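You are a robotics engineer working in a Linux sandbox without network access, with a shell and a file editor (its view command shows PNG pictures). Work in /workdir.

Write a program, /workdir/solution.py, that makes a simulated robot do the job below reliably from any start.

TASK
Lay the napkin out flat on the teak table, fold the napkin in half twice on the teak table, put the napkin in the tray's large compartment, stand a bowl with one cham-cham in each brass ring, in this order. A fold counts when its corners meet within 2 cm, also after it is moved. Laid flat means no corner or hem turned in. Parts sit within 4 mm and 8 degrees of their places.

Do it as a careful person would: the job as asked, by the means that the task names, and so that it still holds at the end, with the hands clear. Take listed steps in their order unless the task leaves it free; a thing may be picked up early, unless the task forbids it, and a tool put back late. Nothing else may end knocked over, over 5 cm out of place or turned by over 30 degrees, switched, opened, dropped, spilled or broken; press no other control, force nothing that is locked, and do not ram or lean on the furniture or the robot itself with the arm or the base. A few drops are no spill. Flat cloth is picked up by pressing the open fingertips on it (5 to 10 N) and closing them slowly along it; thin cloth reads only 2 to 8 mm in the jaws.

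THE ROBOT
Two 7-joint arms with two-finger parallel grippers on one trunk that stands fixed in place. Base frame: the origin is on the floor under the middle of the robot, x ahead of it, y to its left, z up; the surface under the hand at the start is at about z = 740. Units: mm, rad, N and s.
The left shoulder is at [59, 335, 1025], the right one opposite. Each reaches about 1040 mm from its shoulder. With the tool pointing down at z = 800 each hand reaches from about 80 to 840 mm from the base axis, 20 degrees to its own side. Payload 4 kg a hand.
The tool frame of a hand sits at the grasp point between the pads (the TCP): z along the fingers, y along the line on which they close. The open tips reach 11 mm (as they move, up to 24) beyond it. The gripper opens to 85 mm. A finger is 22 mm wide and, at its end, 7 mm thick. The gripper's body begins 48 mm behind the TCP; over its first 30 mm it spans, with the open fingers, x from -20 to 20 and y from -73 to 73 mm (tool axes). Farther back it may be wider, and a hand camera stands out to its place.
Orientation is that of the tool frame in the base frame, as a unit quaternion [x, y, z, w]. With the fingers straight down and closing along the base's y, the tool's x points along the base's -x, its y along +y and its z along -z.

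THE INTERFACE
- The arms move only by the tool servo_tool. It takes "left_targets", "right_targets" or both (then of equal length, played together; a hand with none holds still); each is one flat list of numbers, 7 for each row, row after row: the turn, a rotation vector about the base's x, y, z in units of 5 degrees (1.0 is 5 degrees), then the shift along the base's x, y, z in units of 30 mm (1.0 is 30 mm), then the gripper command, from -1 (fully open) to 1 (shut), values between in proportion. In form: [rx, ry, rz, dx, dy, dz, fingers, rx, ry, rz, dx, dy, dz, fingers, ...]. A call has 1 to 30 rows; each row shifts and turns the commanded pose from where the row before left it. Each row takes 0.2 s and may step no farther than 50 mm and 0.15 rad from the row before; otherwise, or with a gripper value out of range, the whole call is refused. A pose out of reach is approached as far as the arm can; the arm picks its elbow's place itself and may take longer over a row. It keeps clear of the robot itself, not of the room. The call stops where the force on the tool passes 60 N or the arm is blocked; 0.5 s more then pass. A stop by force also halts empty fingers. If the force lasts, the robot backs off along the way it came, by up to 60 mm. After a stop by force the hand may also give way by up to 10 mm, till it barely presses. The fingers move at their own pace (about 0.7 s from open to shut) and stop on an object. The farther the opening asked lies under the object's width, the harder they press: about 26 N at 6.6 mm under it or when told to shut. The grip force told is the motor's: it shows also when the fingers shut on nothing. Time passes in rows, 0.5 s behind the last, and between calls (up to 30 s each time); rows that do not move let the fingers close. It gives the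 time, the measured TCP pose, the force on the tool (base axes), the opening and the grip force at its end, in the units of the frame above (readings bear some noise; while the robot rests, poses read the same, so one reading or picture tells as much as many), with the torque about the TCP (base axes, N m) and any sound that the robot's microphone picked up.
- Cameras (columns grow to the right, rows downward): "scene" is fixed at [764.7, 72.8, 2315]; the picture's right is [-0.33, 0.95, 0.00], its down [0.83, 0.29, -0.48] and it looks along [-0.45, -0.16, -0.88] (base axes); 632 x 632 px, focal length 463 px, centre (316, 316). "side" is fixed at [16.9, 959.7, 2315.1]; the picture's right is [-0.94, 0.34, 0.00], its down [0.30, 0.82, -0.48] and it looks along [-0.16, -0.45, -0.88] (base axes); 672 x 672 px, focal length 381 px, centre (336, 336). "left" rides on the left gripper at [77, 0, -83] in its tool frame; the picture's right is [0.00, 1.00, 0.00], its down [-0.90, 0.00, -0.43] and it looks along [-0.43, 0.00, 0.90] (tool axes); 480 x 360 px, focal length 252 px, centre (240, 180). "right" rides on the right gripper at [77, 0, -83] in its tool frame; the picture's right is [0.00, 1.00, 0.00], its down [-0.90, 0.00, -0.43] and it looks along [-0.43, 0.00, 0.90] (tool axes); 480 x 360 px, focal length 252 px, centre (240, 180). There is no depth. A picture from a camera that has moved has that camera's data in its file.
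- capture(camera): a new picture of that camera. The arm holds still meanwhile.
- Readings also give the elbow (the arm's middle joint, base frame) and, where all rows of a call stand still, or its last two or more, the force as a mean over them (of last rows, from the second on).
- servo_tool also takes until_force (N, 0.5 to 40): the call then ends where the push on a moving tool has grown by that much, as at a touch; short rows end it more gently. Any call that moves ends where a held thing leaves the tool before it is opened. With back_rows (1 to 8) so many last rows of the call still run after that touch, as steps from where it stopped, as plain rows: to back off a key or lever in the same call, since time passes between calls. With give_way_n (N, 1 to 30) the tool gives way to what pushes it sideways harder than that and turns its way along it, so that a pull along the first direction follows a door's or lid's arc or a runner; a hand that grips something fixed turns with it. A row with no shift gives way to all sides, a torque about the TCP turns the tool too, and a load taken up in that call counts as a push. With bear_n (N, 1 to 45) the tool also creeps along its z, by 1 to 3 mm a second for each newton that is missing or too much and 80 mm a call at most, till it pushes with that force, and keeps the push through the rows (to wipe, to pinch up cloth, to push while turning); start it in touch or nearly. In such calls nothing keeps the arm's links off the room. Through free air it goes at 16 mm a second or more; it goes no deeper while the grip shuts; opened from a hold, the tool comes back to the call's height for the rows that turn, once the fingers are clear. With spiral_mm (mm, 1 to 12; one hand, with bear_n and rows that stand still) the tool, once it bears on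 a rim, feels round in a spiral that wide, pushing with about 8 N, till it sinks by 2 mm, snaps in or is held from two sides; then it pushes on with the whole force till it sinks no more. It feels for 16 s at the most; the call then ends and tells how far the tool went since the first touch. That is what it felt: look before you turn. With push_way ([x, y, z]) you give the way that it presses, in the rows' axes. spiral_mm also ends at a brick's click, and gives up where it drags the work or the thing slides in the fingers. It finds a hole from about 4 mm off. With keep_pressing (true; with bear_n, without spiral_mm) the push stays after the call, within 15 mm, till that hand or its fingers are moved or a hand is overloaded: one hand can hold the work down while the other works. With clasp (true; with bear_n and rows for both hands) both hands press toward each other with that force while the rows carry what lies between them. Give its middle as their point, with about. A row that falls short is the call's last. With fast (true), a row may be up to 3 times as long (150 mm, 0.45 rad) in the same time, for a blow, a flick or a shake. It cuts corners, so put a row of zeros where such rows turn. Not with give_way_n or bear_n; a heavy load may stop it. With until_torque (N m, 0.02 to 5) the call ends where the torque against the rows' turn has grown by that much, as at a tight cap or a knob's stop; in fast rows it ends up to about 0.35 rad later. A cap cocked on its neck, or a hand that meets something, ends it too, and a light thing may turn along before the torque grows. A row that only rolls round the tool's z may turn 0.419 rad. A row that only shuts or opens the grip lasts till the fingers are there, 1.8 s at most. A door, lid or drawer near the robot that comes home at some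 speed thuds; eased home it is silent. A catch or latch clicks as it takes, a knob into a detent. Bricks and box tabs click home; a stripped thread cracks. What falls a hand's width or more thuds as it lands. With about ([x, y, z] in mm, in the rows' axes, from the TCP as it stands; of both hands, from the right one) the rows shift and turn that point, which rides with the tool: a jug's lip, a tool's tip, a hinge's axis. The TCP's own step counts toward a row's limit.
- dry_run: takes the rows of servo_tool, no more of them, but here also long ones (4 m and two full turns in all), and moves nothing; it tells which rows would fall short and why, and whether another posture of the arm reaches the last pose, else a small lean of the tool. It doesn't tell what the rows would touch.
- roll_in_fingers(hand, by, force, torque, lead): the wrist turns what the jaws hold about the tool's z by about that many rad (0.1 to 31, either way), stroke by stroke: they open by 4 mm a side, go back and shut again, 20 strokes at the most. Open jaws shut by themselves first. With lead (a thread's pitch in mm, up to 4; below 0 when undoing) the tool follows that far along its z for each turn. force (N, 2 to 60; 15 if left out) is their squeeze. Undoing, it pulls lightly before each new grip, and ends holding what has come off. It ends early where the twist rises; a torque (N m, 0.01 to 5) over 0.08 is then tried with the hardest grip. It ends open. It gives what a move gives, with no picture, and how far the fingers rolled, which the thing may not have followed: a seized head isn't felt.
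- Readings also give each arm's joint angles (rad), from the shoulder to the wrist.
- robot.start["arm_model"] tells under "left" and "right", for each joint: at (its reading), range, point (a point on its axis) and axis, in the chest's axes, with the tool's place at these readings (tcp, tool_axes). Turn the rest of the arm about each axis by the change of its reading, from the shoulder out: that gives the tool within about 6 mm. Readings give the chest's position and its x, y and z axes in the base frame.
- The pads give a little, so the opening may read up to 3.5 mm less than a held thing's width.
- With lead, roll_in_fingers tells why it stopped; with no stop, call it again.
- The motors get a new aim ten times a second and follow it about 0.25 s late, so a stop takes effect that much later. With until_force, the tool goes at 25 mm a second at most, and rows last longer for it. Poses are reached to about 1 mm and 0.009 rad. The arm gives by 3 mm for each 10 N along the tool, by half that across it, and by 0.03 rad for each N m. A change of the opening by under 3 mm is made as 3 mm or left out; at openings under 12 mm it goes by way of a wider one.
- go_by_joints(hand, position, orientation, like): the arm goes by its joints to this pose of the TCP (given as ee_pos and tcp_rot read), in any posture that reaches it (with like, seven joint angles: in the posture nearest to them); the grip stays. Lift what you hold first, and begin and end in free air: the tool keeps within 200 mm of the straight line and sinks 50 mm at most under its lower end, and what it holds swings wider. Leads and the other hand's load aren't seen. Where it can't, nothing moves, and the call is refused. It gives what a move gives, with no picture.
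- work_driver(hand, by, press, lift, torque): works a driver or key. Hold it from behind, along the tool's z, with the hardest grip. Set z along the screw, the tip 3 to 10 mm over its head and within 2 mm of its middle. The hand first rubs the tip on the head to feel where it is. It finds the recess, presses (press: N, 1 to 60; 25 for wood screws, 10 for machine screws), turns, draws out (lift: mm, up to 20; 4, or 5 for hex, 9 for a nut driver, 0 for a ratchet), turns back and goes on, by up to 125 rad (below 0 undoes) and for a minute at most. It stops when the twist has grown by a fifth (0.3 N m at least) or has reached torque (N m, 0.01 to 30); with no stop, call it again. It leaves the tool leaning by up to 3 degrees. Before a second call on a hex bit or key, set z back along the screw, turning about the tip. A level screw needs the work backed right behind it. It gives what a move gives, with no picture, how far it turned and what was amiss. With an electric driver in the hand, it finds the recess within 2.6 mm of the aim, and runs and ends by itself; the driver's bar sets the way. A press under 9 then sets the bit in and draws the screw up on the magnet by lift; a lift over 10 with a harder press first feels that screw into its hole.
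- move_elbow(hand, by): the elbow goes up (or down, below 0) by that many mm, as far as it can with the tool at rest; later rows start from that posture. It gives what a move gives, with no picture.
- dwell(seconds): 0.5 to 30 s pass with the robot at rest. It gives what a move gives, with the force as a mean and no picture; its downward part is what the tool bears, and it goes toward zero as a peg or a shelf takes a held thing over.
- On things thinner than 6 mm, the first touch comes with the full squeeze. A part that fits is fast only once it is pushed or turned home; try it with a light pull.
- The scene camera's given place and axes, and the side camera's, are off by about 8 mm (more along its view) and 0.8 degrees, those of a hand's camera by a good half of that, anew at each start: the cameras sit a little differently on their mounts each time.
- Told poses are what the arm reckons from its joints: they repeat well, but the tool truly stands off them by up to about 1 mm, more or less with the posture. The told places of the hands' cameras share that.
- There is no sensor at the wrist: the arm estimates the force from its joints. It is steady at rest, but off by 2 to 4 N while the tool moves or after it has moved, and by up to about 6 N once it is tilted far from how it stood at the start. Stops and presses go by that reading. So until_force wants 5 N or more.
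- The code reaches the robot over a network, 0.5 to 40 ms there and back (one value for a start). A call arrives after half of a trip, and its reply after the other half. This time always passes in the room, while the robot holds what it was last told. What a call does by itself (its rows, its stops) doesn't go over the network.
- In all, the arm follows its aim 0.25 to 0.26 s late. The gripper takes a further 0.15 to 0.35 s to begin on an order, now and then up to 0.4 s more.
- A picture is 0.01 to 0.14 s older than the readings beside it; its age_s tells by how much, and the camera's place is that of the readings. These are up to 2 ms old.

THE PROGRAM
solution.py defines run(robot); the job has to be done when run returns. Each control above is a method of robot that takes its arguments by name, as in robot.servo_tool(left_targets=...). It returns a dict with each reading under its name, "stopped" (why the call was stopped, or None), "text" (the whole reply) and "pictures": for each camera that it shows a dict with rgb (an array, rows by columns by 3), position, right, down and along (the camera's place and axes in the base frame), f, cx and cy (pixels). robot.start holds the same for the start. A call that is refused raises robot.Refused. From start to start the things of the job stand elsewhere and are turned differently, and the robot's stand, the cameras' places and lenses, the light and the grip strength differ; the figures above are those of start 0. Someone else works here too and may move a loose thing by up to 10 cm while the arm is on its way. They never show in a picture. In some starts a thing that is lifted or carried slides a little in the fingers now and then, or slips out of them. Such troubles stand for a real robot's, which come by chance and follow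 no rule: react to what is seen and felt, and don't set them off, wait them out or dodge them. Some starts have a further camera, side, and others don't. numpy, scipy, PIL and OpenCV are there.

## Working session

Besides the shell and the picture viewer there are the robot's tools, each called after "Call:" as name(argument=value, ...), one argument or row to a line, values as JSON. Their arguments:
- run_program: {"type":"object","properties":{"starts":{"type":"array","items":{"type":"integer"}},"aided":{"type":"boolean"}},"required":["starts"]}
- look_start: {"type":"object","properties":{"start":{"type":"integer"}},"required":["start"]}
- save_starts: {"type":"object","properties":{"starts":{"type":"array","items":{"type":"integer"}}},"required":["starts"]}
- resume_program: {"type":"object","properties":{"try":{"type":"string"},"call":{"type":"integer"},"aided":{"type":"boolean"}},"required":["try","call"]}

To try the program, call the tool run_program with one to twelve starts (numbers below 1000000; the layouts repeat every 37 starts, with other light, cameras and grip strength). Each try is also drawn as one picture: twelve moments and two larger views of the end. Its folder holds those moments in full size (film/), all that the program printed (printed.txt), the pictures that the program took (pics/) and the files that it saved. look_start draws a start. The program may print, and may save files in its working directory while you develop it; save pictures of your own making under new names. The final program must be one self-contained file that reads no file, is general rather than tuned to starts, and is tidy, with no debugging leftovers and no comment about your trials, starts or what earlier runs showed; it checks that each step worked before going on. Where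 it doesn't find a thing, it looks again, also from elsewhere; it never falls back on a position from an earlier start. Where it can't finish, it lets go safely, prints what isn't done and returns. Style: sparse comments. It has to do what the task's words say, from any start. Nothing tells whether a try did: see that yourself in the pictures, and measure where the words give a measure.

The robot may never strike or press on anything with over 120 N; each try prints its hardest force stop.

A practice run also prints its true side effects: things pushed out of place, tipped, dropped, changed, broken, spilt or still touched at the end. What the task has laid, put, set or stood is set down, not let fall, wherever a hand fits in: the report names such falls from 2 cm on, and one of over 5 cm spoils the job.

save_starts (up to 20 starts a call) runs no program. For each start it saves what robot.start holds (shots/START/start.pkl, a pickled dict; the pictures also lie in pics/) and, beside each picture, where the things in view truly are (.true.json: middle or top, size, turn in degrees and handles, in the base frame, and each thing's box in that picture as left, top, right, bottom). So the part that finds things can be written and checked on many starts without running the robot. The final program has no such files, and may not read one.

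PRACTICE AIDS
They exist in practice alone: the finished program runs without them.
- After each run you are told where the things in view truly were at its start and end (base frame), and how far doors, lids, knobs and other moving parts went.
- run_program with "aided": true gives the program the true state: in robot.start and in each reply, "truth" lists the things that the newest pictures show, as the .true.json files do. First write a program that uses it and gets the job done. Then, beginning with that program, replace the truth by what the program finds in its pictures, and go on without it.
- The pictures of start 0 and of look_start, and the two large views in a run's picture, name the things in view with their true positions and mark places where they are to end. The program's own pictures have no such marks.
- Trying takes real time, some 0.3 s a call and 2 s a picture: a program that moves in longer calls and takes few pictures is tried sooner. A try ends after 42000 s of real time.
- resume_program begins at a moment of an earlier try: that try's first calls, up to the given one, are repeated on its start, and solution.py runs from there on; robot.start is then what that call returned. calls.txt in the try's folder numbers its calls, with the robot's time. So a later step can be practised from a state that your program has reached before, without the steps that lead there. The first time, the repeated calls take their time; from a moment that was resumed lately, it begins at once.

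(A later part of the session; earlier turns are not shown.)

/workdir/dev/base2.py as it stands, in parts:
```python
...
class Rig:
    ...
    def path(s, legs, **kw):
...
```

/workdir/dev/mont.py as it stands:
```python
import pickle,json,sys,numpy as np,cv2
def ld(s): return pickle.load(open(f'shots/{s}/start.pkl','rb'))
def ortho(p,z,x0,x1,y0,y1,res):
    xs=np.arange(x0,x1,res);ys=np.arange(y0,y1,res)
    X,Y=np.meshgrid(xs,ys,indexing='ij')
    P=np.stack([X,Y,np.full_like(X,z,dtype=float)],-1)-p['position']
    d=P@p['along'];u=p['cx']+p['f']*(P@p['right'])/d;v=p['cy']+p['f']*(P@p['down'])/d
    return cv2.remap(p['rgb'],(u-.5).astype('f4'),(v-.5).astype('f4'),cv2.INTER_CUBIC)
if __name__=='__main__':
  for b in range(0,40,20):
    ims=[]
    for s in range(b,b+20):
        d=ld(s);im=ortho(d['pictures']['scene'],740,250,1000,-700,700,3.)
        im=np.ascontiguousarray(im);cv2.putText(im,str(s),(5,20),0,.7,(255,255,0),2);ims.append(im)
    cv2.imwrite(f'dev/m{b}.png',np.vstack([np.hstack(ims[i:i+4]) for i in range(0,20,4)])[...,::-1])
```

```bash
cd /workdir && cut -c1-200 runs/016_start22/log.txt | grep -v '^look' | sed -n '14,48p'; for s in 1 11 13 21 25 2; do echo $s; grep -A4 'look left sweet' runs/016_start$s/log.txt | grep '^go' | sed -n '2,3p' | cut -c1-150; done
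```

```text
go 13 6s 46.3 None {'left': ([673.7, 168.9, 838.5], [1.4, 1.2, -0.3], 40.5, 0.0)}
go 3 2s 47.5 None {'left': ([673.9, 169.1, 773.5], [0.1, 3.2, 1.0], 40.5, 0.0)}
go 5 4s 49.2 None {'left': ([673.9, 169.3, 774.5], [-1.1, 2.8, -0.1], 24.0, 14.5)}
go 4 5s 50.5 None {'left': ([674.0, 169.2, 819.9], [0.5, 1.5, -0.1], 24.0, 15.5)}
go 12 7s 53.5 None {'left': ([513.5, 266.6, 775.4], [-1.4, 2.1, 7.4], 24.0, 14.9)}
go 6 5s 55.8 None {'left': ([513.8, 266.7, 839.0], [2.1, 2.4, 0.7], 34.3, 0.1)}
go 13 6s 58.9 None {'left': ([513.8, 324.2, 865.1], [2.2, 1.1, 0.0], 85.1, 0.2)}
go 13 6s 62.1 None {'left': ([690.5, 116.5, 838.0], [1.2, 2.1, 0.5], 39.6, 0.0)}
go 3 2s 63.2 None {'left': ([691.3, 117.2, 773.6], [0.9, 1.7, 1.2], 39.6, 0.0)}
go 5 4s 65.2 None {'left': ([690.6, 116.9, 774.5], [1.1, 2.7, 1.0], 24.0, 16.9)}
go 4 4s 66.7 None {'left': ([690.8, 116.8, 820.3], [1.0, 0.8, -0.2], 24.0, 17.2)}
go 12 8s 69.6 None {'left': ([503.1, 78.9, 776.2], [0.3, 1.7, 6.1], 24.0, 17.0)}
go 6 6s 72.1 None {'left': ([502.6, 79.7, 839.2], [1.6, 1.5, 0.3], 34.1, 0.1)}
go 13 5s 75.2 None {'left': ([502.9, 137.0, 864.9], [0.0, 2.9, 0.3], 85.1, 0.1)}
go 9 4s 77.6 None {'left': ([514.3, 266.8, 822.4], [0.3, 1.7, 1.4], 85.1, 0.0)}
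go 3 2s 78.8 None {'left': ([513.7, 266.5, 766.4], [1.3, 2.3, 1.5], 85.1, 0.0)}
go 5 3s 80.3 None {'left': ([514.2, 266.9, 772.8], [0.5, -0.4, 1.3], 75.2, 30.4)}
go 20 11s 84.8 None {'left': ([525.1, -104.4, 802.2], [1.1, 1.7, 0.0], 75.2, 29.9)}
go 6 8s 86.5 None {'left': ([524.6, -104.3, 772.8], [1.1, 0.4, 0.9], 75.2, 30.0)}
go 7 12s 88.5 None {'left': ([524.5, -103.5, 821.6], [1.3, 3.7, 0.1], 84.7, 0.1)}
go 9 4s 90.8 None {'left': ([525.2, -46.2, 861.5], [0.4, 2.4, 1.7], 85.1, 0.0)}
go 13 6s 94.0 None {'left': ([398.6, 480.2, 1011.8], [1.4, 0.9, 1.9], 85.1, 0.0)}
go 12 6s 96.9 None {'right': ([526.1, -104.0, 821.1], [0.3, -0.2, -1.5], 85.1, 0.1)}
go 3 2s 98.0 None {'right': ([526.0, -104.0, 766.3], [0.1, 0.5, -0.4], 85.1, 0.2)}
go 5 6s 99.5 None {'right': ([526.3, -103.9, 772.3], [1.0, 0.8, -1.6], 75.2, 29.8)}
go 21 13s 104.3 None {'right': ([533.3, -502.3, 806.4], [-0.1, 0.2, 0.0], 75.2, 29.6)}
go 6 4s 106.0 None {'right': ([533.3, -502.5, 776.7], [0.5, 1.0, -1.0], 75.2, 29.9)}
go 7 4s 107.9 None {'right': ([533.1, -502.6, 825.9], [0.5, -0.2, 0.0], 85.1, 0.0)}
go 9 4s 110.2 None {'right': ([533.8, -559.9, 861.1], [-0.5, 1.0, 0.2], 85.1, 0.1)}
go 5 3s 111.8 None {'right': ([399.5, -480.2, 1011.0], [0.4, 1.2, -0.6], 85.1, 0.1)}
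go 13 6s 114.9 None {'left': ([503.4, 79.3, 821.4], [1.2, 1.8, 2.2], 85.1, 0.0)}
go 3 2s 116.1 None {'left': ([503.6, 79.5, 766.4], [0.0, 1.7, -0.1], 85.1, 0.0)}
go 5 3s 117.6 None {'left': ([503.2, 79.7, 772.5], [0.9, 2.1, 0.8], 75.7, 30.2)}
go 15 9s 121.1 None {'left': ([525.5, -104.3, 803.1], [1.4, 1.0, -0.8], 75.2, 29.2)}
go 6 8s 122.8 None {'left': ([525.3, -104.7, 772.9], [0.4, 1.5, 1.3], 75.2, 28.9)}
1
go 5 6s 49.9 None {'left': ([707.3, 295.1, 774.3], [0.6, 1.8, 0.4], 24.0, 17.8)}
go 4 4s 51.2 None {'left': ([707.4, 295.4, 819.6], [0.6, 0.1, 0.2], 24.0, 18.0)}
11
go 5 5s 49.9 None {'left': ([727.1, 206.7, 775.1], [-0.2, -0.1, 0.8], 24.0, 19.9)}
go 4 5s 51.2 None {'left': ([727.2, 206.0, 819.9], [0.7, -0.7, 0.0], 24.0, 20.3)}
13
go 5 4s 31.2 None {'left': ([716.0, 560.6, 774.4], [0.1, -0.1, -0.7], 24.1, 12.0)}
go 4 4s 32.5 None {'left': ([715.8, 561.8, 819.0], [-0.7, 0.2, -3.7], 24.1, 12.3)}
21
go 5 7s 34.6 None {'left': ([547.9, 108.8, 773.5], [0.5, 0.5, 1.5], 23.9, 8.2)}
go 4 4s 36.0 None {'left': ([547.8, 108.7, 819.3], [0.7, 0.1, -0.8], 23.9, 8.6)}
25
go 5 5s 52.3 None {'left': ([534.8, 252.3, 774.0], [-0.6, -1.0, 0.1], 24.0, 13.4)}
go 4 5s 53.6 None {'left': ([534.6, 252.4, 819.4], [0.2, -1.0, -0.6], 24.0, 13.6)}
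2
go 5 7s 37.1 None {'left': ([612.5, 135.7, 773.3], [-0.6, 2.7, 1.3], 24.1, 21.3)}
go 4 5s 38.4 None {'left': ([612.4, 135.9, 819.1], [-0.9, 1.0, -0.8], 24.1, 21.2)}
```

```bash
cd /workdir
python3 - <<'EOF'
import sys,pickle,glob,cv2,numpy as np
sys.path.insert(0,'dev')
from mont import ortho
ims=[]
for s in (1,2,3,7,9,11,13,21,22,23,25,33):
    best=None
    for f in sorted(glob.glob(f'runs/016_start{s}/cap_*nap*')):
        d=pickle.load(open(f,'rb'));h=f.split('_')[-2];p=d['pictures'][h]
        n=[t for t in d['truth'] if t['name']=='napkin']
        if not n: continue
        c=np.array(n[0]['centre']);v=c-p['position'];v/=np.linalg.norm(v)
        sc=-v[2]+v@p['along']
        if best is None or sc>best[0]:best=(sc,p,n[0])
    _,p,n=best;c=n['centre']
    im=np.ascontiguousarray(ortho(p,741,c[0]-160,c[0]+160,c[1]-160,c[1]+160,.8))
    for k,q in enumerate(n['own_corners']):
        u=(int((q[1]-c[1]+160)/.8),int((q[0]-c[0]+160)/.8));cv2.circle(im,u,4,(0,255,0),1);cv2.putText(im,str(k),(u[0]+5,u[1]),0,.4,(0,255,0),1)
    cv2.putText(im,str(s),(5,20),0,.7,(255,255,0),2);ims.append(im)
cv2.imwrite('dev/t.png',np.vstack([np.hstack(ims[i:i+4]) for i in range(0,12,4)])[...,::-1])
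EOF
```

```text
(no output)
```

View /workdir/dev/t.png

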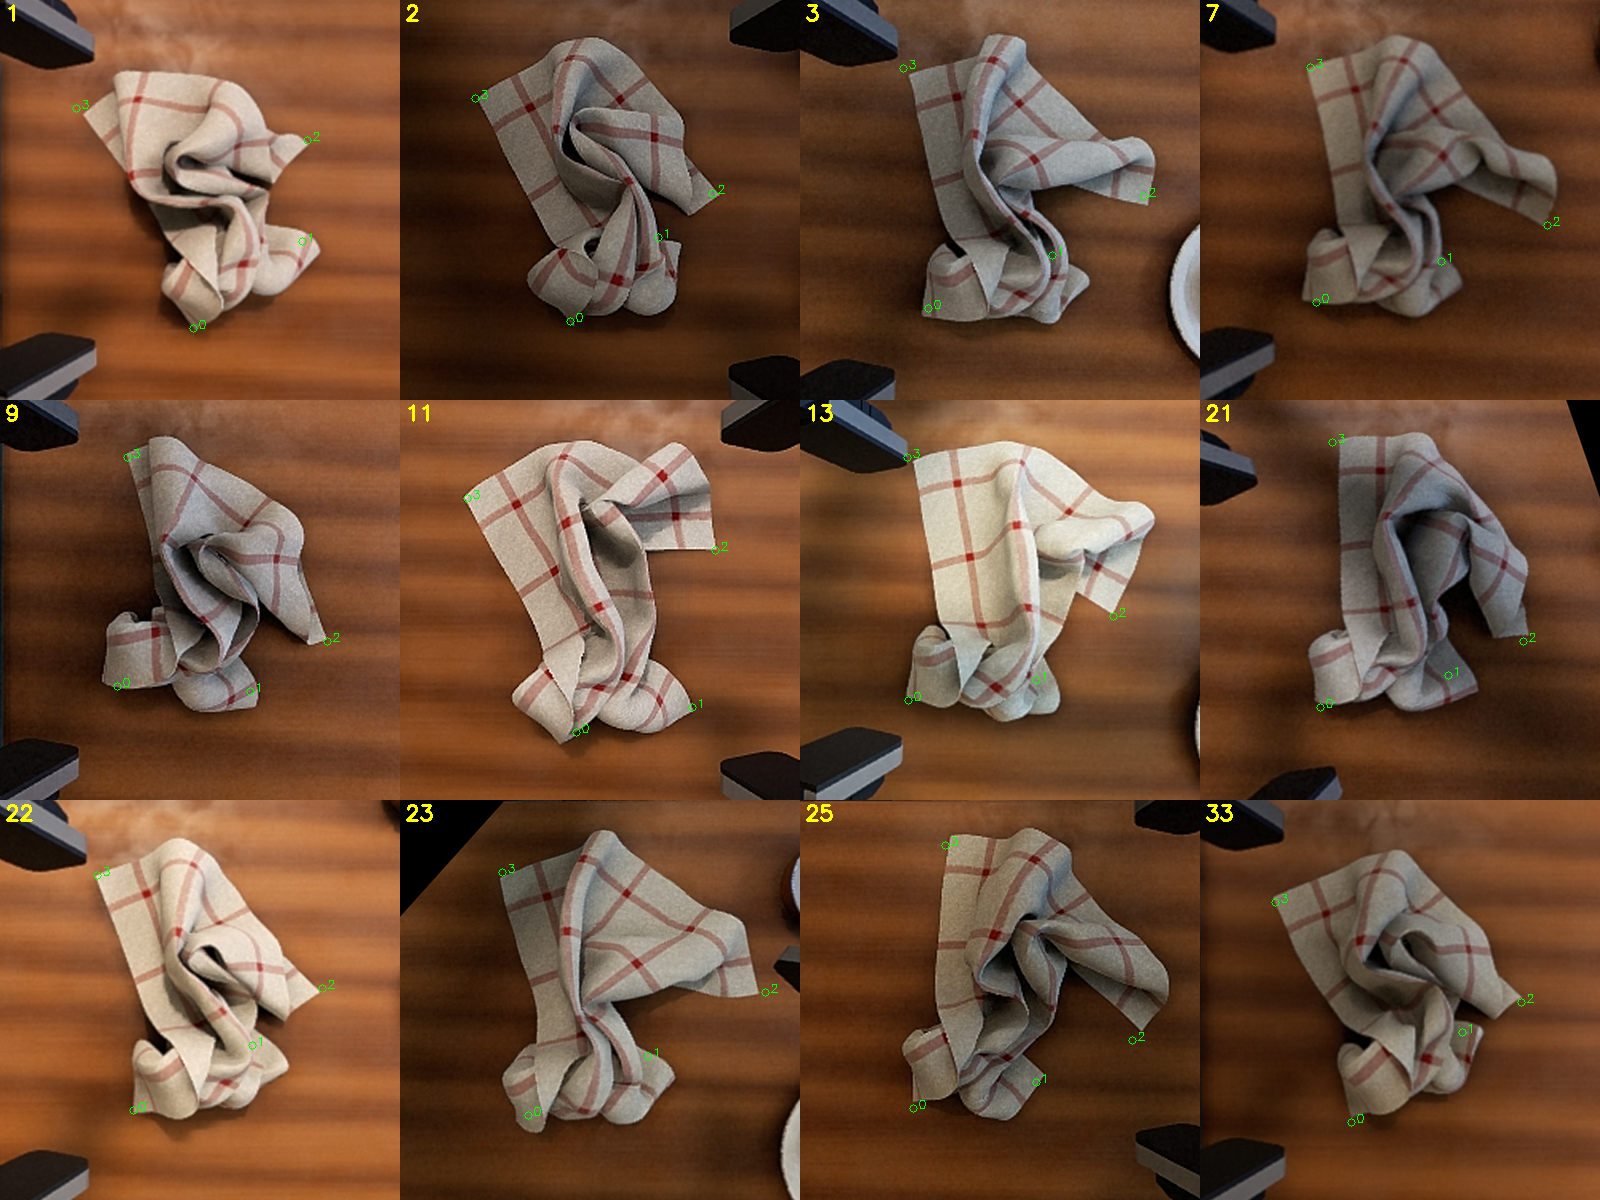

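```bash
cd /workdir && cat > dev/caps.py <<'EOF'
import sys,pickle,glob,os,cv2,numpy as np
def load(f):
    d=pickle.load(open(f,'rb'));h=os.path.basename(f).split('_')[2].split('.')[0];return d,h,d['pictures'][h]
def sheet(ims,cols,out='dev/t.png'):
    H=max(i.shape[0] for i in ims);W=max(i.shape[1] for i in ims);o=[]
    for i in ims:
        if i.ndim==2:i=np.dstack([i]*3)
        c=np.zeros((H,W,3),np.uint8);c[:i.shape[0],:i.shape[1]]=i;o.append(c)
    while len(o)%cols:o.append(np.zeros_like(o[0]))
    cv2.imwrite(out,np.vstack([np.hstack(o[i:i+cols]) for i in range(0,len(o),cols)])[...,::-1])
def label(im,t):
    im=np.ascontiguousarray(im).copy();cv2.putText(im,t,(3,14),0,.5,(255,255,0),1);return im
if __name__=='__main__':
    cols,sc=int(sys.argv[1]),float(sys.argv[2]);ims=[]
    for f in sys.argv[3:]:
        d,h,p=load(f);im=cv2.resize(p['rgb'],None,fx=sc,fy=sc,interpolation=cv2.INTER_AREA if sc<1 else cv2.INTER_CUBIC)
        ims.append(label(im,f.split('start')[1].split('/')[0]+' '+os.path.basename(f)[4:-4]))
    sheet(ims,cols)
EOF
cd /workdir; python3 dev/caps.py 4 .83 runs/016_start22/cap_0{00,01,02,03,07,08,12,13,14,15,19,20,22,23,24,30}*
```

```text
(no output)
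```

View /workdir/dev/t.png

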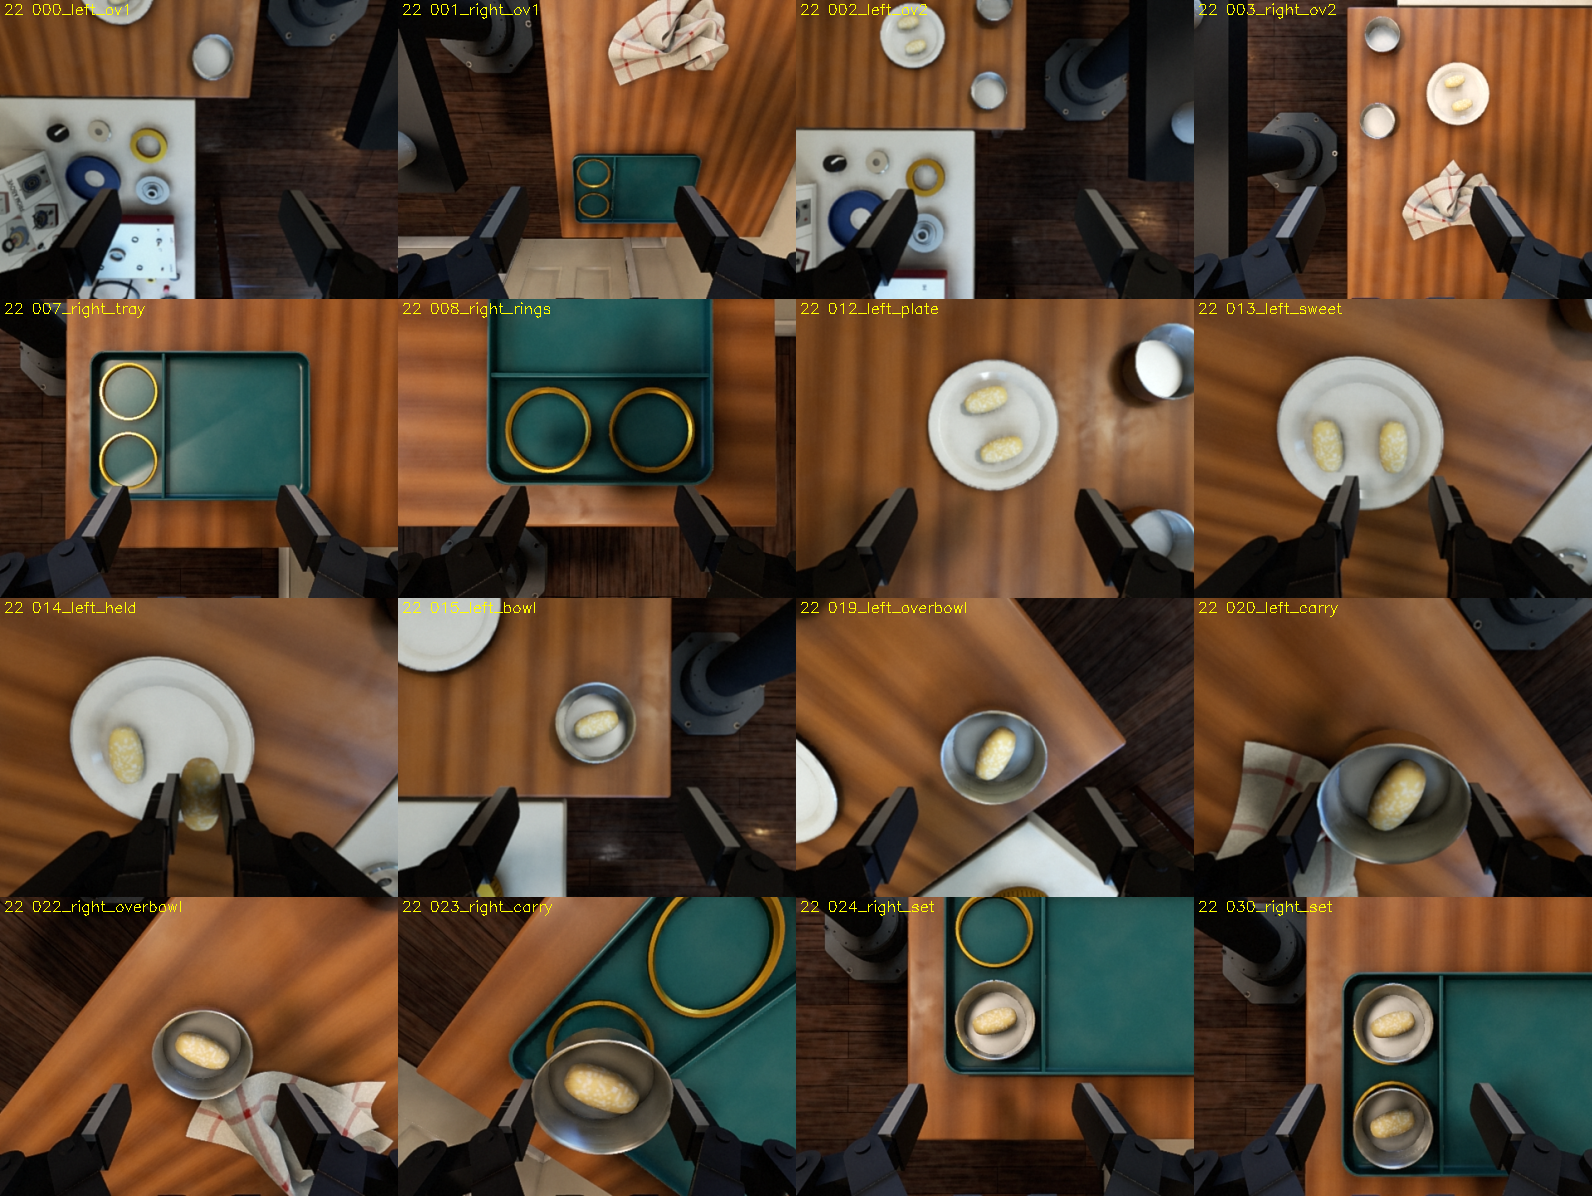

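```bash
cd /workdir && python3 - <<'EOF'
import sys,glob,cv2,numpy as np
sys.path.insert(0,'dev')
from caps import *
A=np.array([[0,1,0],[-.9027,0,-.4302],[-.4302,0,.9027]])
def pr(P):
    q=(np.array(P,float)-[77,0,-83])@A.T;return q[...,:2]/q[...,2:]*252.2+[240,180]
ims=[]
for s in (1,3,11,22):
    for f in (glob.glob(f'runs/016_start{s}/cap*right_nap2*')[0],glob.glob(f'runs/016_start{s}/cap*left_nap1*')[0]):
        d,h,p=load(f);im=(255*(p['rgb']/255.)**.6).astype('u1');k=4
        im=cv2.resize(im,None,fx=k,fy=k,interpolation=cv2.INTER_CUBIC)
        for sg in (1,-1):
            for P in ([11,42.5,11],[-11,42.5,11],[11,49.5,11],[11,42.5,-26],[11,49.5,-26]):
                u=pr(np.array(P)*[1,sg,1]);cv2.circle(im,tuple((u*k).astype(int)),2,(0,255,0),-1)
        ims.append(label(np.hstack([im[210*k:310*k,80*k:180*k],im[210*k:310*k,300*k:400*k]]),str(s)+h))
sheet(ims,2)
EOF
```

```text
(no output)
```

View /workdir/dev/t.png

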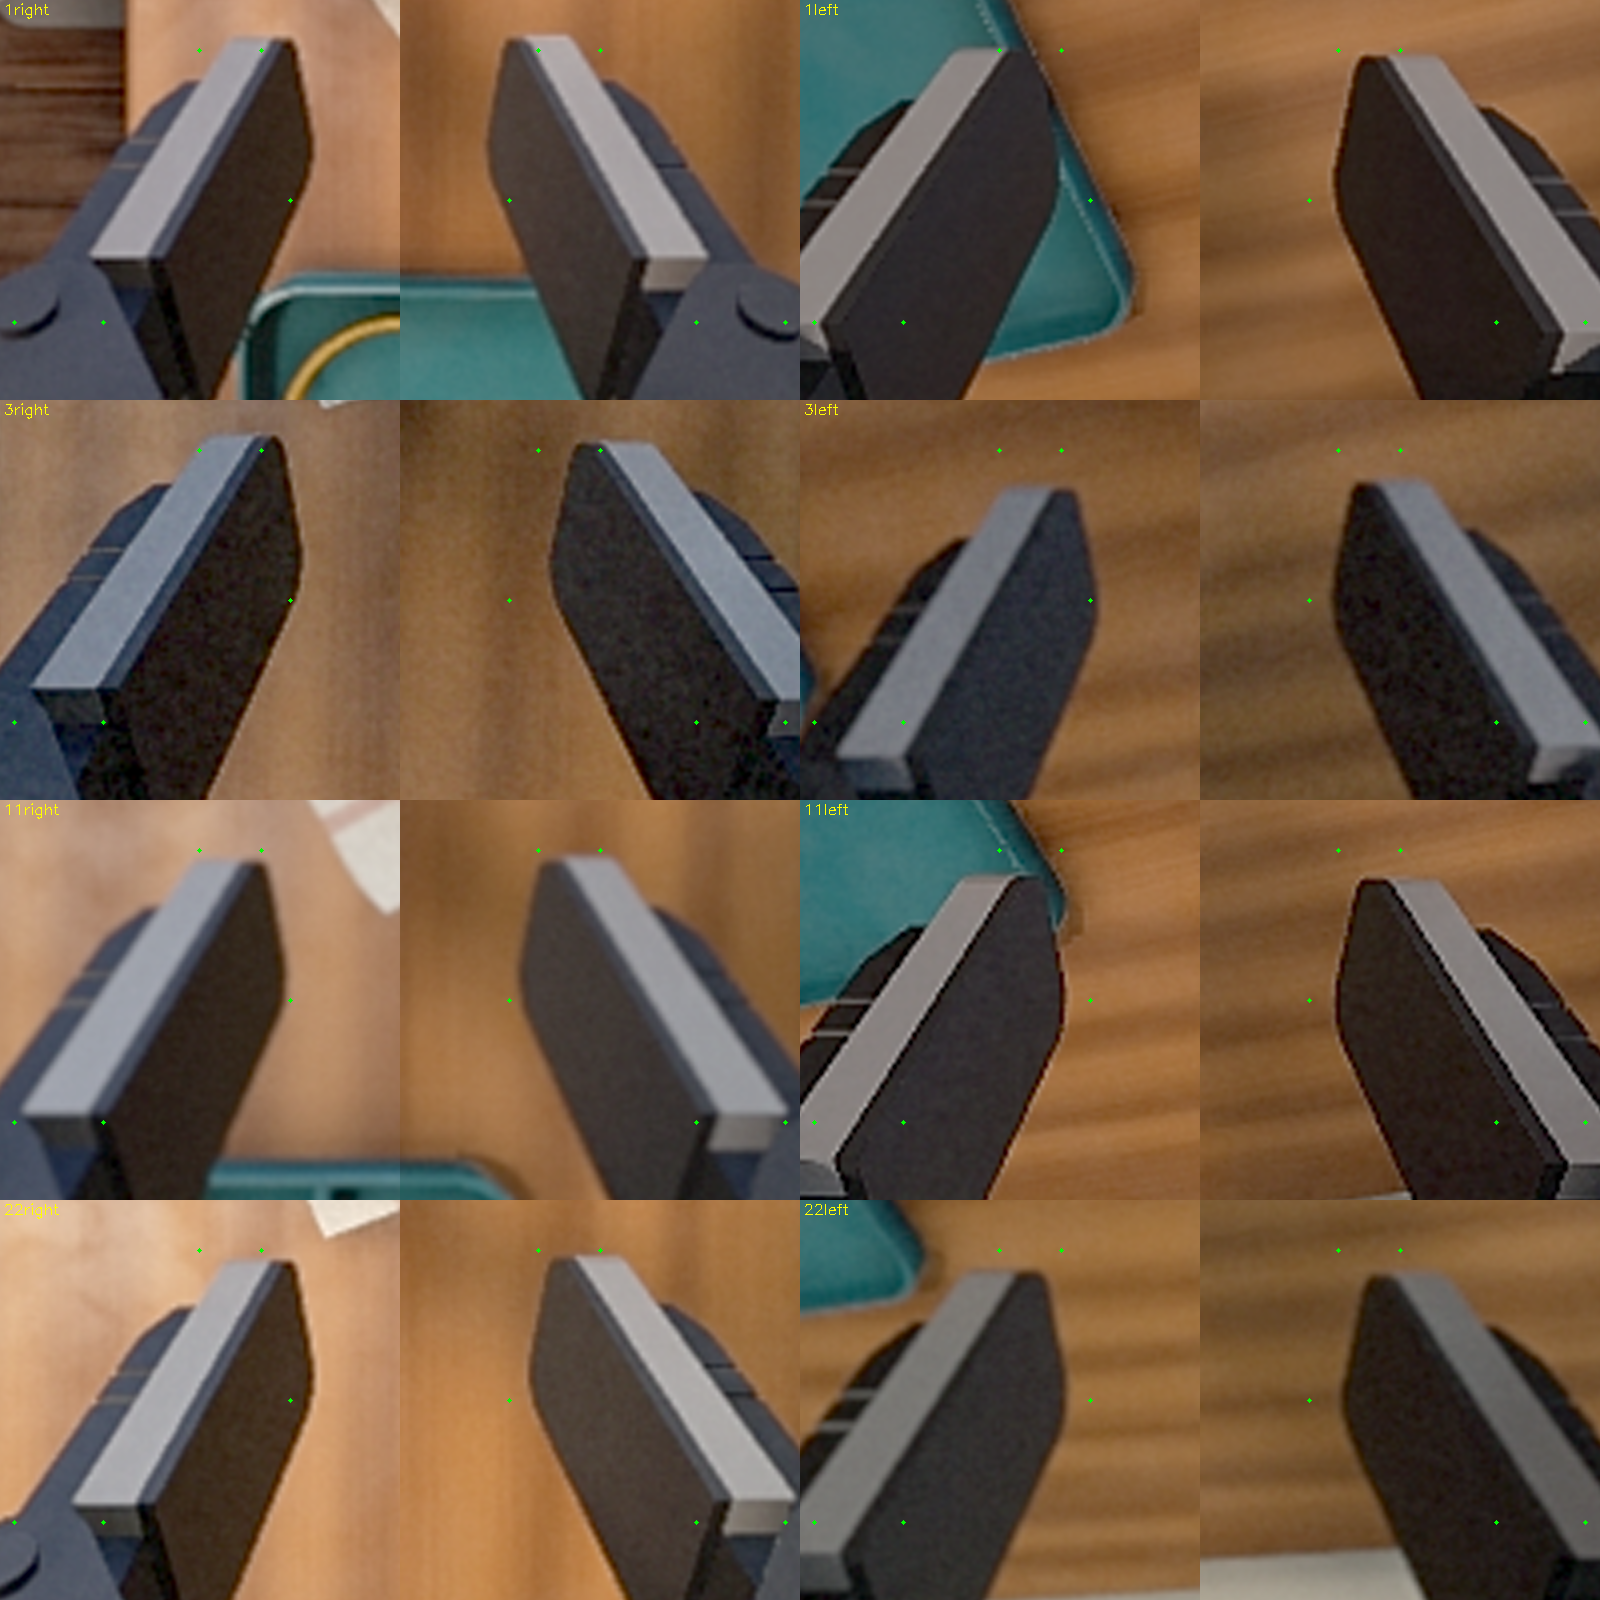

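```bash
cd /workdir && cat > dev/ba.py <<'EOF'
import sys,glob,cv2,numpy as np,itertools,pickle,time
sys.path.insert(0,'dev')
from caps import *
from scipy.optimize import least_squares
from scipy.spatial.transform import Rotation as Rot
sift=cv2.SIFT_create(contrastThreshold=.012)
M=np.full((720,960),255,np.uint8);M[410:]=0
def feats(p):
    g=cv2.resize(p['rgb'][...,1],None,fx=2,fy=2,interpolation=cv2.INTER_CUBIC)
    k,d=sift.detectAndCompute(g,M)
    u=(np.array([x.pt for x in k])+.5-.25)/2
    return np.c_[(u-[240,180])/p['f'],np.ones(len(u))],d
def ba(ps,verbose=False):
    F=[feats(p) for p in ps];A=np.array([[p['right'],p['down'],p['along']] for p in ps]);C=np.array([p['position'] for p in ps])
    I,J,U,V=[],[],[],[]
    for i,j in itertools.combinations(range(len(ps)),2):
        for m,n in cv2.BFMatcher().knnMatch(F[i][1],F[j][1],k=2):
            if m.distance<.75*n.distance: I.append(i);J.append(j);U.append(F[i][0][m.queryIdx]);V.append(F[j][0][m.trainIdx])
    I,J,U,V=map(np.array,(I,J,U,V))
    def geo(x):
        B=np.einsum('ij,njk->nik',Rot.from_rotvec(x[3:]).as_matrix(),A);c=C+x[:3]@A
        a=np.einsum('ni,nij->nj',U,B[I]);b=np.einsum('ni,nij->nj',V,B[J]);a/=np.linalg.norm(a,axis=1)[:,None];b/=np.linalg.norm(b,axis=1)[:,None]
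        t=c[J]-c[I];n=np.cross(a,b);s=np.linalg.norm(n,axis=1)
        la=np.einsum('ni,ni->n',np.cross(t,b),n)/s**2
        e=np.einsum('ni,ni->n',t,n)/np.sqrt((np.cross(t,a)**2).sum(1)+(np.cross(t,b)**2).sum(1))*252
        return e,c[I]+a*la[:,None]
    x=np.zeros(6)
    for th in (12,3,1.2):
        e,P=geo(x);k=(abs(e)<th)&(P[:,2]>715)&(P[:,2]<840)
        r=least_squares(lambda x:np.r_[geo(x)[0][k]/.4,x[:3]/3,x[3:]/.005],x,loss='soft_l1',x_scale=[1,1,1,.003,.003,.003]);x=r.x
    e,P=geo(x);sd=np.sqrt(np.diag(np.linalg.inv(r.jac.T@r.jac)))
    return x,k.sum(),e[k].std(),sd
if __name__=='__main__':
    out={}
    np.set_printoptions(precision=1,suppress=True)
    for s in (1,2,3,11,22,25):
        for h in ('left','right'):
            fs=sorted(glob.glob(f'runs/016_start{s}/cap*_{h}_*'))
            a=ba([load(f)[2] for f in fs if 'nap' in f])
            b=ba([load(f)[2] for f in fs if any(t in f for t in('nap','ov1','ov2','tray','rings','plate','set','_bowl'))][:12])
            k=np.array([1,1,1,573,573,573]);out[s,h]=b[0]
            print(s,h,a[0]*k,a[1],round(a[2],2),'|',b[0]*k,b[1],round(b[2],2),b[3]*k)
    pickle.dump(out,open('dev/ba.pkl','wb'))
EOF
time python3 dev/ba.py
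```

```text
1 left [ 0.7  2.9  6.1  0.1  3.9 -0.4] 547 0.28 | [ 1.   2.9  6.7 -0.2  4.1  2.5] 612 0.3 [0.2 0.2 0.8 0.5 0.4 0.7]
1 right [-0.7 -0.4 -2.9  4.1  1.  -0.9] 228 0.32 | [  0.4   0.8 -10.8   3.3   2.8  -0.2] 396 0.35 [0.3 0.3 0.4 0.5 0.4 0.4]
2 left [ 1.1 -1.7  4.1 -2.3 -0.8  0.1] 581 0.22 | [ 1.4 -1.3  7.7 -3.9 -0.3  2.7] 1305 0.33 [0.2 0.1 0.4 0.3 0.4 0.2]
2 right [-0.8 -0.3 -0.7  0.1 -6.1  3. ] 247 0.32 | [ 0.7  0.5 -5.7  0.5 -3.   2.9] 702 0.32 [0.5 0.5 1.7 1.1 0.8 0.5]
3 left [-1.8 -3.7 -0.4  4.6 -0.7  0.2] 251 0.4 | [-1.  -2.2 -0.4  1.5  1.5 -4.4] 343 0.42 [0.3 0.3 0.9 0.5 0.5 0.5]
3 right [-2.9  4.4  1.2 -3.5  3.   0.9] 371 0.35 | [-2.7  4.2  2.8 -3.3  2.8  5.6] 501 0.36 [0.3 0.3 1.1 0.5 0.5 0.7]
11 left [-0.2 -1.2  9.   1.5 -0.1 -0.2] 590 0.26 | [-0.1 -0.5  8.3  0.3 -0.   1.3] 1897 0.23 [0.2 0.2 0.6 0.3 0.3 0.2]
11 right [ 0.8  1.2  0.7 -2.   3.3 -0.5] 170 0.37 | [-0.5  0.9 -0.4 -1.   0.6 -0.5] 439 0.34 [0.3 0.3 0.5 0.6 0.6 0.4]
22 left [-1.3 -0.8  1.2  2.6 -0.4  0.2] 114 0.4 | [-0.9  1.3  6.2 -2.2  0.   4.1] 307 0.42 [0.3 0.4 0.8 0.8 0.5 0.5]
22 right [-3.2  0.9 -0.8 -4.7 -2.2 -1.4] 223 0.35 | [-3.4  1.1 -2.6 -4.7 -2.6 -0.9] 499 0.33 [0.3 0.3 0.5 0.6 0.4 0.3]
25 left [-4.6 -4.5  0.  -2.7  6.7 -1.1] 320 0.3 | [-4.7 -4.8  2.5 -2.7  6.6 -2.7] 408 0.34 [0.3 0.2 0.7 0.5 0.6 0.8]
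25 right [ 0.5  1.8  0.5  0.8 -1.6  2. ] 565 0.3 | [ 0.9  1.7 -0.4  1.2 -1.   2.2] 645 0.32 [0.4 0.3 0.5 0.6 0.7 0.5]
real	0m21.521s
user	0m31.522s
sys	0m1.215s
```

```bash
cd /workdir && cat > dev/fc.py <<'EOF'
import sys,glob,cv2,numpy as np,pickle,time
sys.path.insert(0,'dev')
from caps import *
from scipy.optimize import minimize
from scipy.ndimage import map_coordinates
from scipy.spatial.transform import Rotation as Rot
A=np.array([[0,1,0],[-.9027,0,-.4302],[-.4302,0,.9027]])
def model(m):
    yi,yo,zr,zt,zp=m
    # from, to, toward the brighter side, channel, weight
    E=[((11,yi,6),(11,yi,zr+2),(0,1,0),2),((11,yo,-2),(11,yo,zr+2),(0,-1,0),2),((11,yi+1,zr),(11,yo-1,zr),(0,0,1),2),
       ((11,43,zt),(11,44,zt),(0,0,1),0),((-11,42.5,4),(-11,42.5,-20),(-1,0,0),0),((7,42.5,zp),(-6,42.5,zp),(0,0,1),0)]
    P,N,C=[],[],[]
    for a,b,n,c in E:
        for s in (1,-1):
            k=np.array([1,s,1]);t=np.linspace(0,1,8)[:,None]
            P.append((np.array(a)*(1-t)+np.array(b)*t)*k);N+= [np.array(n)*k]*8;C+=[c]*8
    return np.vstack(P),np.array(N),np.array(C)
def scorer(rgb,m,blur=.8):
    P,N,C=model(m);im=cv2.GaussianBlur(np.sqrt(rgb.astype('f4')),(0,0),blur)
    Q=np.stack([P+.5*N,P-.5*N]);Q=(Q-[77,0,-83])@A.T
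    def f(x):
        x=np.atleast_2d(x);q=Q[None]-x[:,None,None,:3];u=q[...,:2]/q[...,2:]*252.2
        r=x[:,3,None,None]/200
        v=map_coordinates(im,[179.5+u[...,1]+r*u[...,0],239.5+u[...,0]-r*u[...,1],np.broadcast_to(C,u.shape[:-1])],order=1)
        return (v[:,0]-v[:,1]).mean(1)
    return f
G=np.mgrid[-9:10,-9:10,-12:13:2,0:1].reshape(4,-1).T.astype(float)
def fit(rgb,m,x=None):
    if x is None:x=G[np.argmax(scorer(rgb,m,1.5)(G))]
    f=scorer(rgb,m);r=minimize(lambda x:-f(x)[0],x,method='Nelder-Mead',options=dict(initial_simplex=np.vstack([x,x+np.eye(4)]),xatol=.03,fatol=1e-3))
    return r.x,-r.fun
if __name__=='__main__':
    np.set_printoptions(precision=1,suppress=True)
    m=np.array([44,49.2,-25.5,10,11.])
    ims=[load(f)[2]['rgb'] for f in sorted(glob.glob('runs/016_start*/cap*nap1*'))]
    X=[fit(i,m)[0] for i in ims]
    for it in range(3):
        m=minimize(lambda m:-np.mean([scorer(i,m)(x) for i,x in zip(ims,X)]),m,method='Nelder-Mead',options=dict(initial_simplex=np.vstack([m,m+.4*np.eye(5)]),xatol=.05,fatol=1e-3)).x
        X=[fit(i,m,x)[0] for i,x in zip(ims,X)];print(m,np.mean(X,0),np.std(X,0))
    B=pickle.load(open('dev/ba.pkl','rb'))
    for (s,h),b in B.items():
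        R=[fit(load(f)[2]['rgb'],m) for f in sorted(glob.glob(f'runs/016_start{s}/cap*_{h}_*'))[:5]]
        q=Rot.from_rotvec(b[3:]).apply(np.array([0,.3,1])*100-b[:3]);
        print(s,h,np.median([r[0] for r in R],0),np.std([r[0] for r in R],0),np.array([r[1] for r in R]),'ba eq',np.array([0,30,100])-q,b[5]*200)
    Y=[]
    for s in range(40):
        d=pickle.load(open(f'shots/{s}/start.pkl','rb'))
        Y+=[np.r_[fit(d['pictures'][h]['rgb'],m)] for h in ('left','right')]
    Y=np.array(Y);print(Y.mean(0),Y.std(0),abs(Y).max(0),Y[:,4].min())
EOF
time python3 dev/fc.py
```

```text
[ 44.   49.2 -25.5   8.7  11.8] [ 0.5 -0.6  0.4  0.2] [2.3 2.9 5.2 1.1]
[ 44.   49.2 -25.5   8.6  11.8] [ 0.5 -0.6  0.4  0.2] [2.4 2.9 5.2 1. ]
[ 44.   49.2 -25.5   8.5  11.8] [ 0.5 -0.6  0.4  0.2] [2.4 2.9 5.2 1. ]
1 left [0.1 2.6 8.  1.8] [0.1 0.1 0.2 0.3] [3.2 3.1 3.4 3.  3.9] ba eq [0.4 2.9 6.7] 0.8675110531794208
1 right [ 0.   1.1 -9.7  0.1] [0.  0.  0.1 0.1] [2.4 2.1 2.8 2.9 2.7] ba eq [ -0.2   1.5 -10.9] -0.07663179664568762
2 left [ 1.8 -2.1  8.8  0.2] [0.1 0.1 0.2 0.4] [3.6 3.5 3.2 3.4 3.6] ba eq [ 1.6 -1.9  7.9] 0.9338684848668418
2 right [ 0.1  0.9 -4.5 -0.5] [0.  0.  0.1 0.1] [2.2 2.2 2.1 2.5 2.5] ba eq [ 1.4  0.6 -5.7] 1.0082691656781138
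3 left [-1.5 -2.2  1.4 -1.6] [0.  0.  0.  0.1] [2.8 2.8 2.4 2.7 2.8] ba eq [-1.5 -1.9 -0.5] -1.5290627191984898
3 right [-3.3  3.4  3.9  1.9] [0.  0.  0.1 0.1] [2.8 2.8 3.1 3.8 3.1] ba eq [-2.9  3.6  2.9] 1.9575678118995496
11 left [-0.2 -0.1  7.2  0.6] [0. 0. 0. 0.] [3.8 3.6 4.2 3.5 4.3] ba eq [-0.  -0.5  8.3] 0.46452422706374197
11 right [-0.4  0.5  1.   0. ] [0.1 0.  0.1 0.3] [2.  2.1 2.5 2.5 2.5] ba eq [-0.7  0.7 -0.3] -0.18691859932615956
22 left [-0.7  0.5  7.8  0.7] [0.  0.  0.  0.1] [2.5 2.6 2.9 2.7 3. ] ba eq [-0.7  1.   6.3] 1.4295791930896307
22 right [-2.6  0.3 -1.9 -0.8] [0.1 0.  0.1 0.2] [2.3 2.7 3.2 3.3 3. ] ba eq [-3.   0.2 -2.4] -0.3085391905189313
25 left [-5.8 -5.2  3.8 -0. ] [0.  0.  0.1 0.1] [3.1 3.8 2.6 3.2 3.2] ba eq [-6.  -5.2  2.7] -0.9355649109765662
25 right [1.4 1.6 1.9 0.6] [0.3 0.2 0.6 0.4] [2.8 3.1 2.1 3.4 3.3] ba eq [ 1.2  1.9 -0.5] 0.7771529620644008
[-0.1 -0.5  1.5  0.1  3.2] [2.7 2.8 5.  1.1 0.4] [ 6.2  6.9 13.4  2.6  4.7] 2.3888142108917236
real	0m17.489s
user	0m16.518s
sys	0m1.136s
```

```bash
cd /workdir
python3 - <<'EOF'
import sys,glob,cv2,numpy as np
sys.path.insert(0,'dev')
from caps import *
P=[]
for s in range(40):
    d=pickle.load(open(f'shots/{s}/start.pkl','rb'))
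    P+=[(f'{s}{h[0]}',d['pictures'][h]['rgb']) for h in ('left','right')]
sheet([label(cv2.resize(i,(200,150),interpolation=cv2.INTER_AREA),n) for n,i in P],8)
EOF
```

```text
(no output)
```

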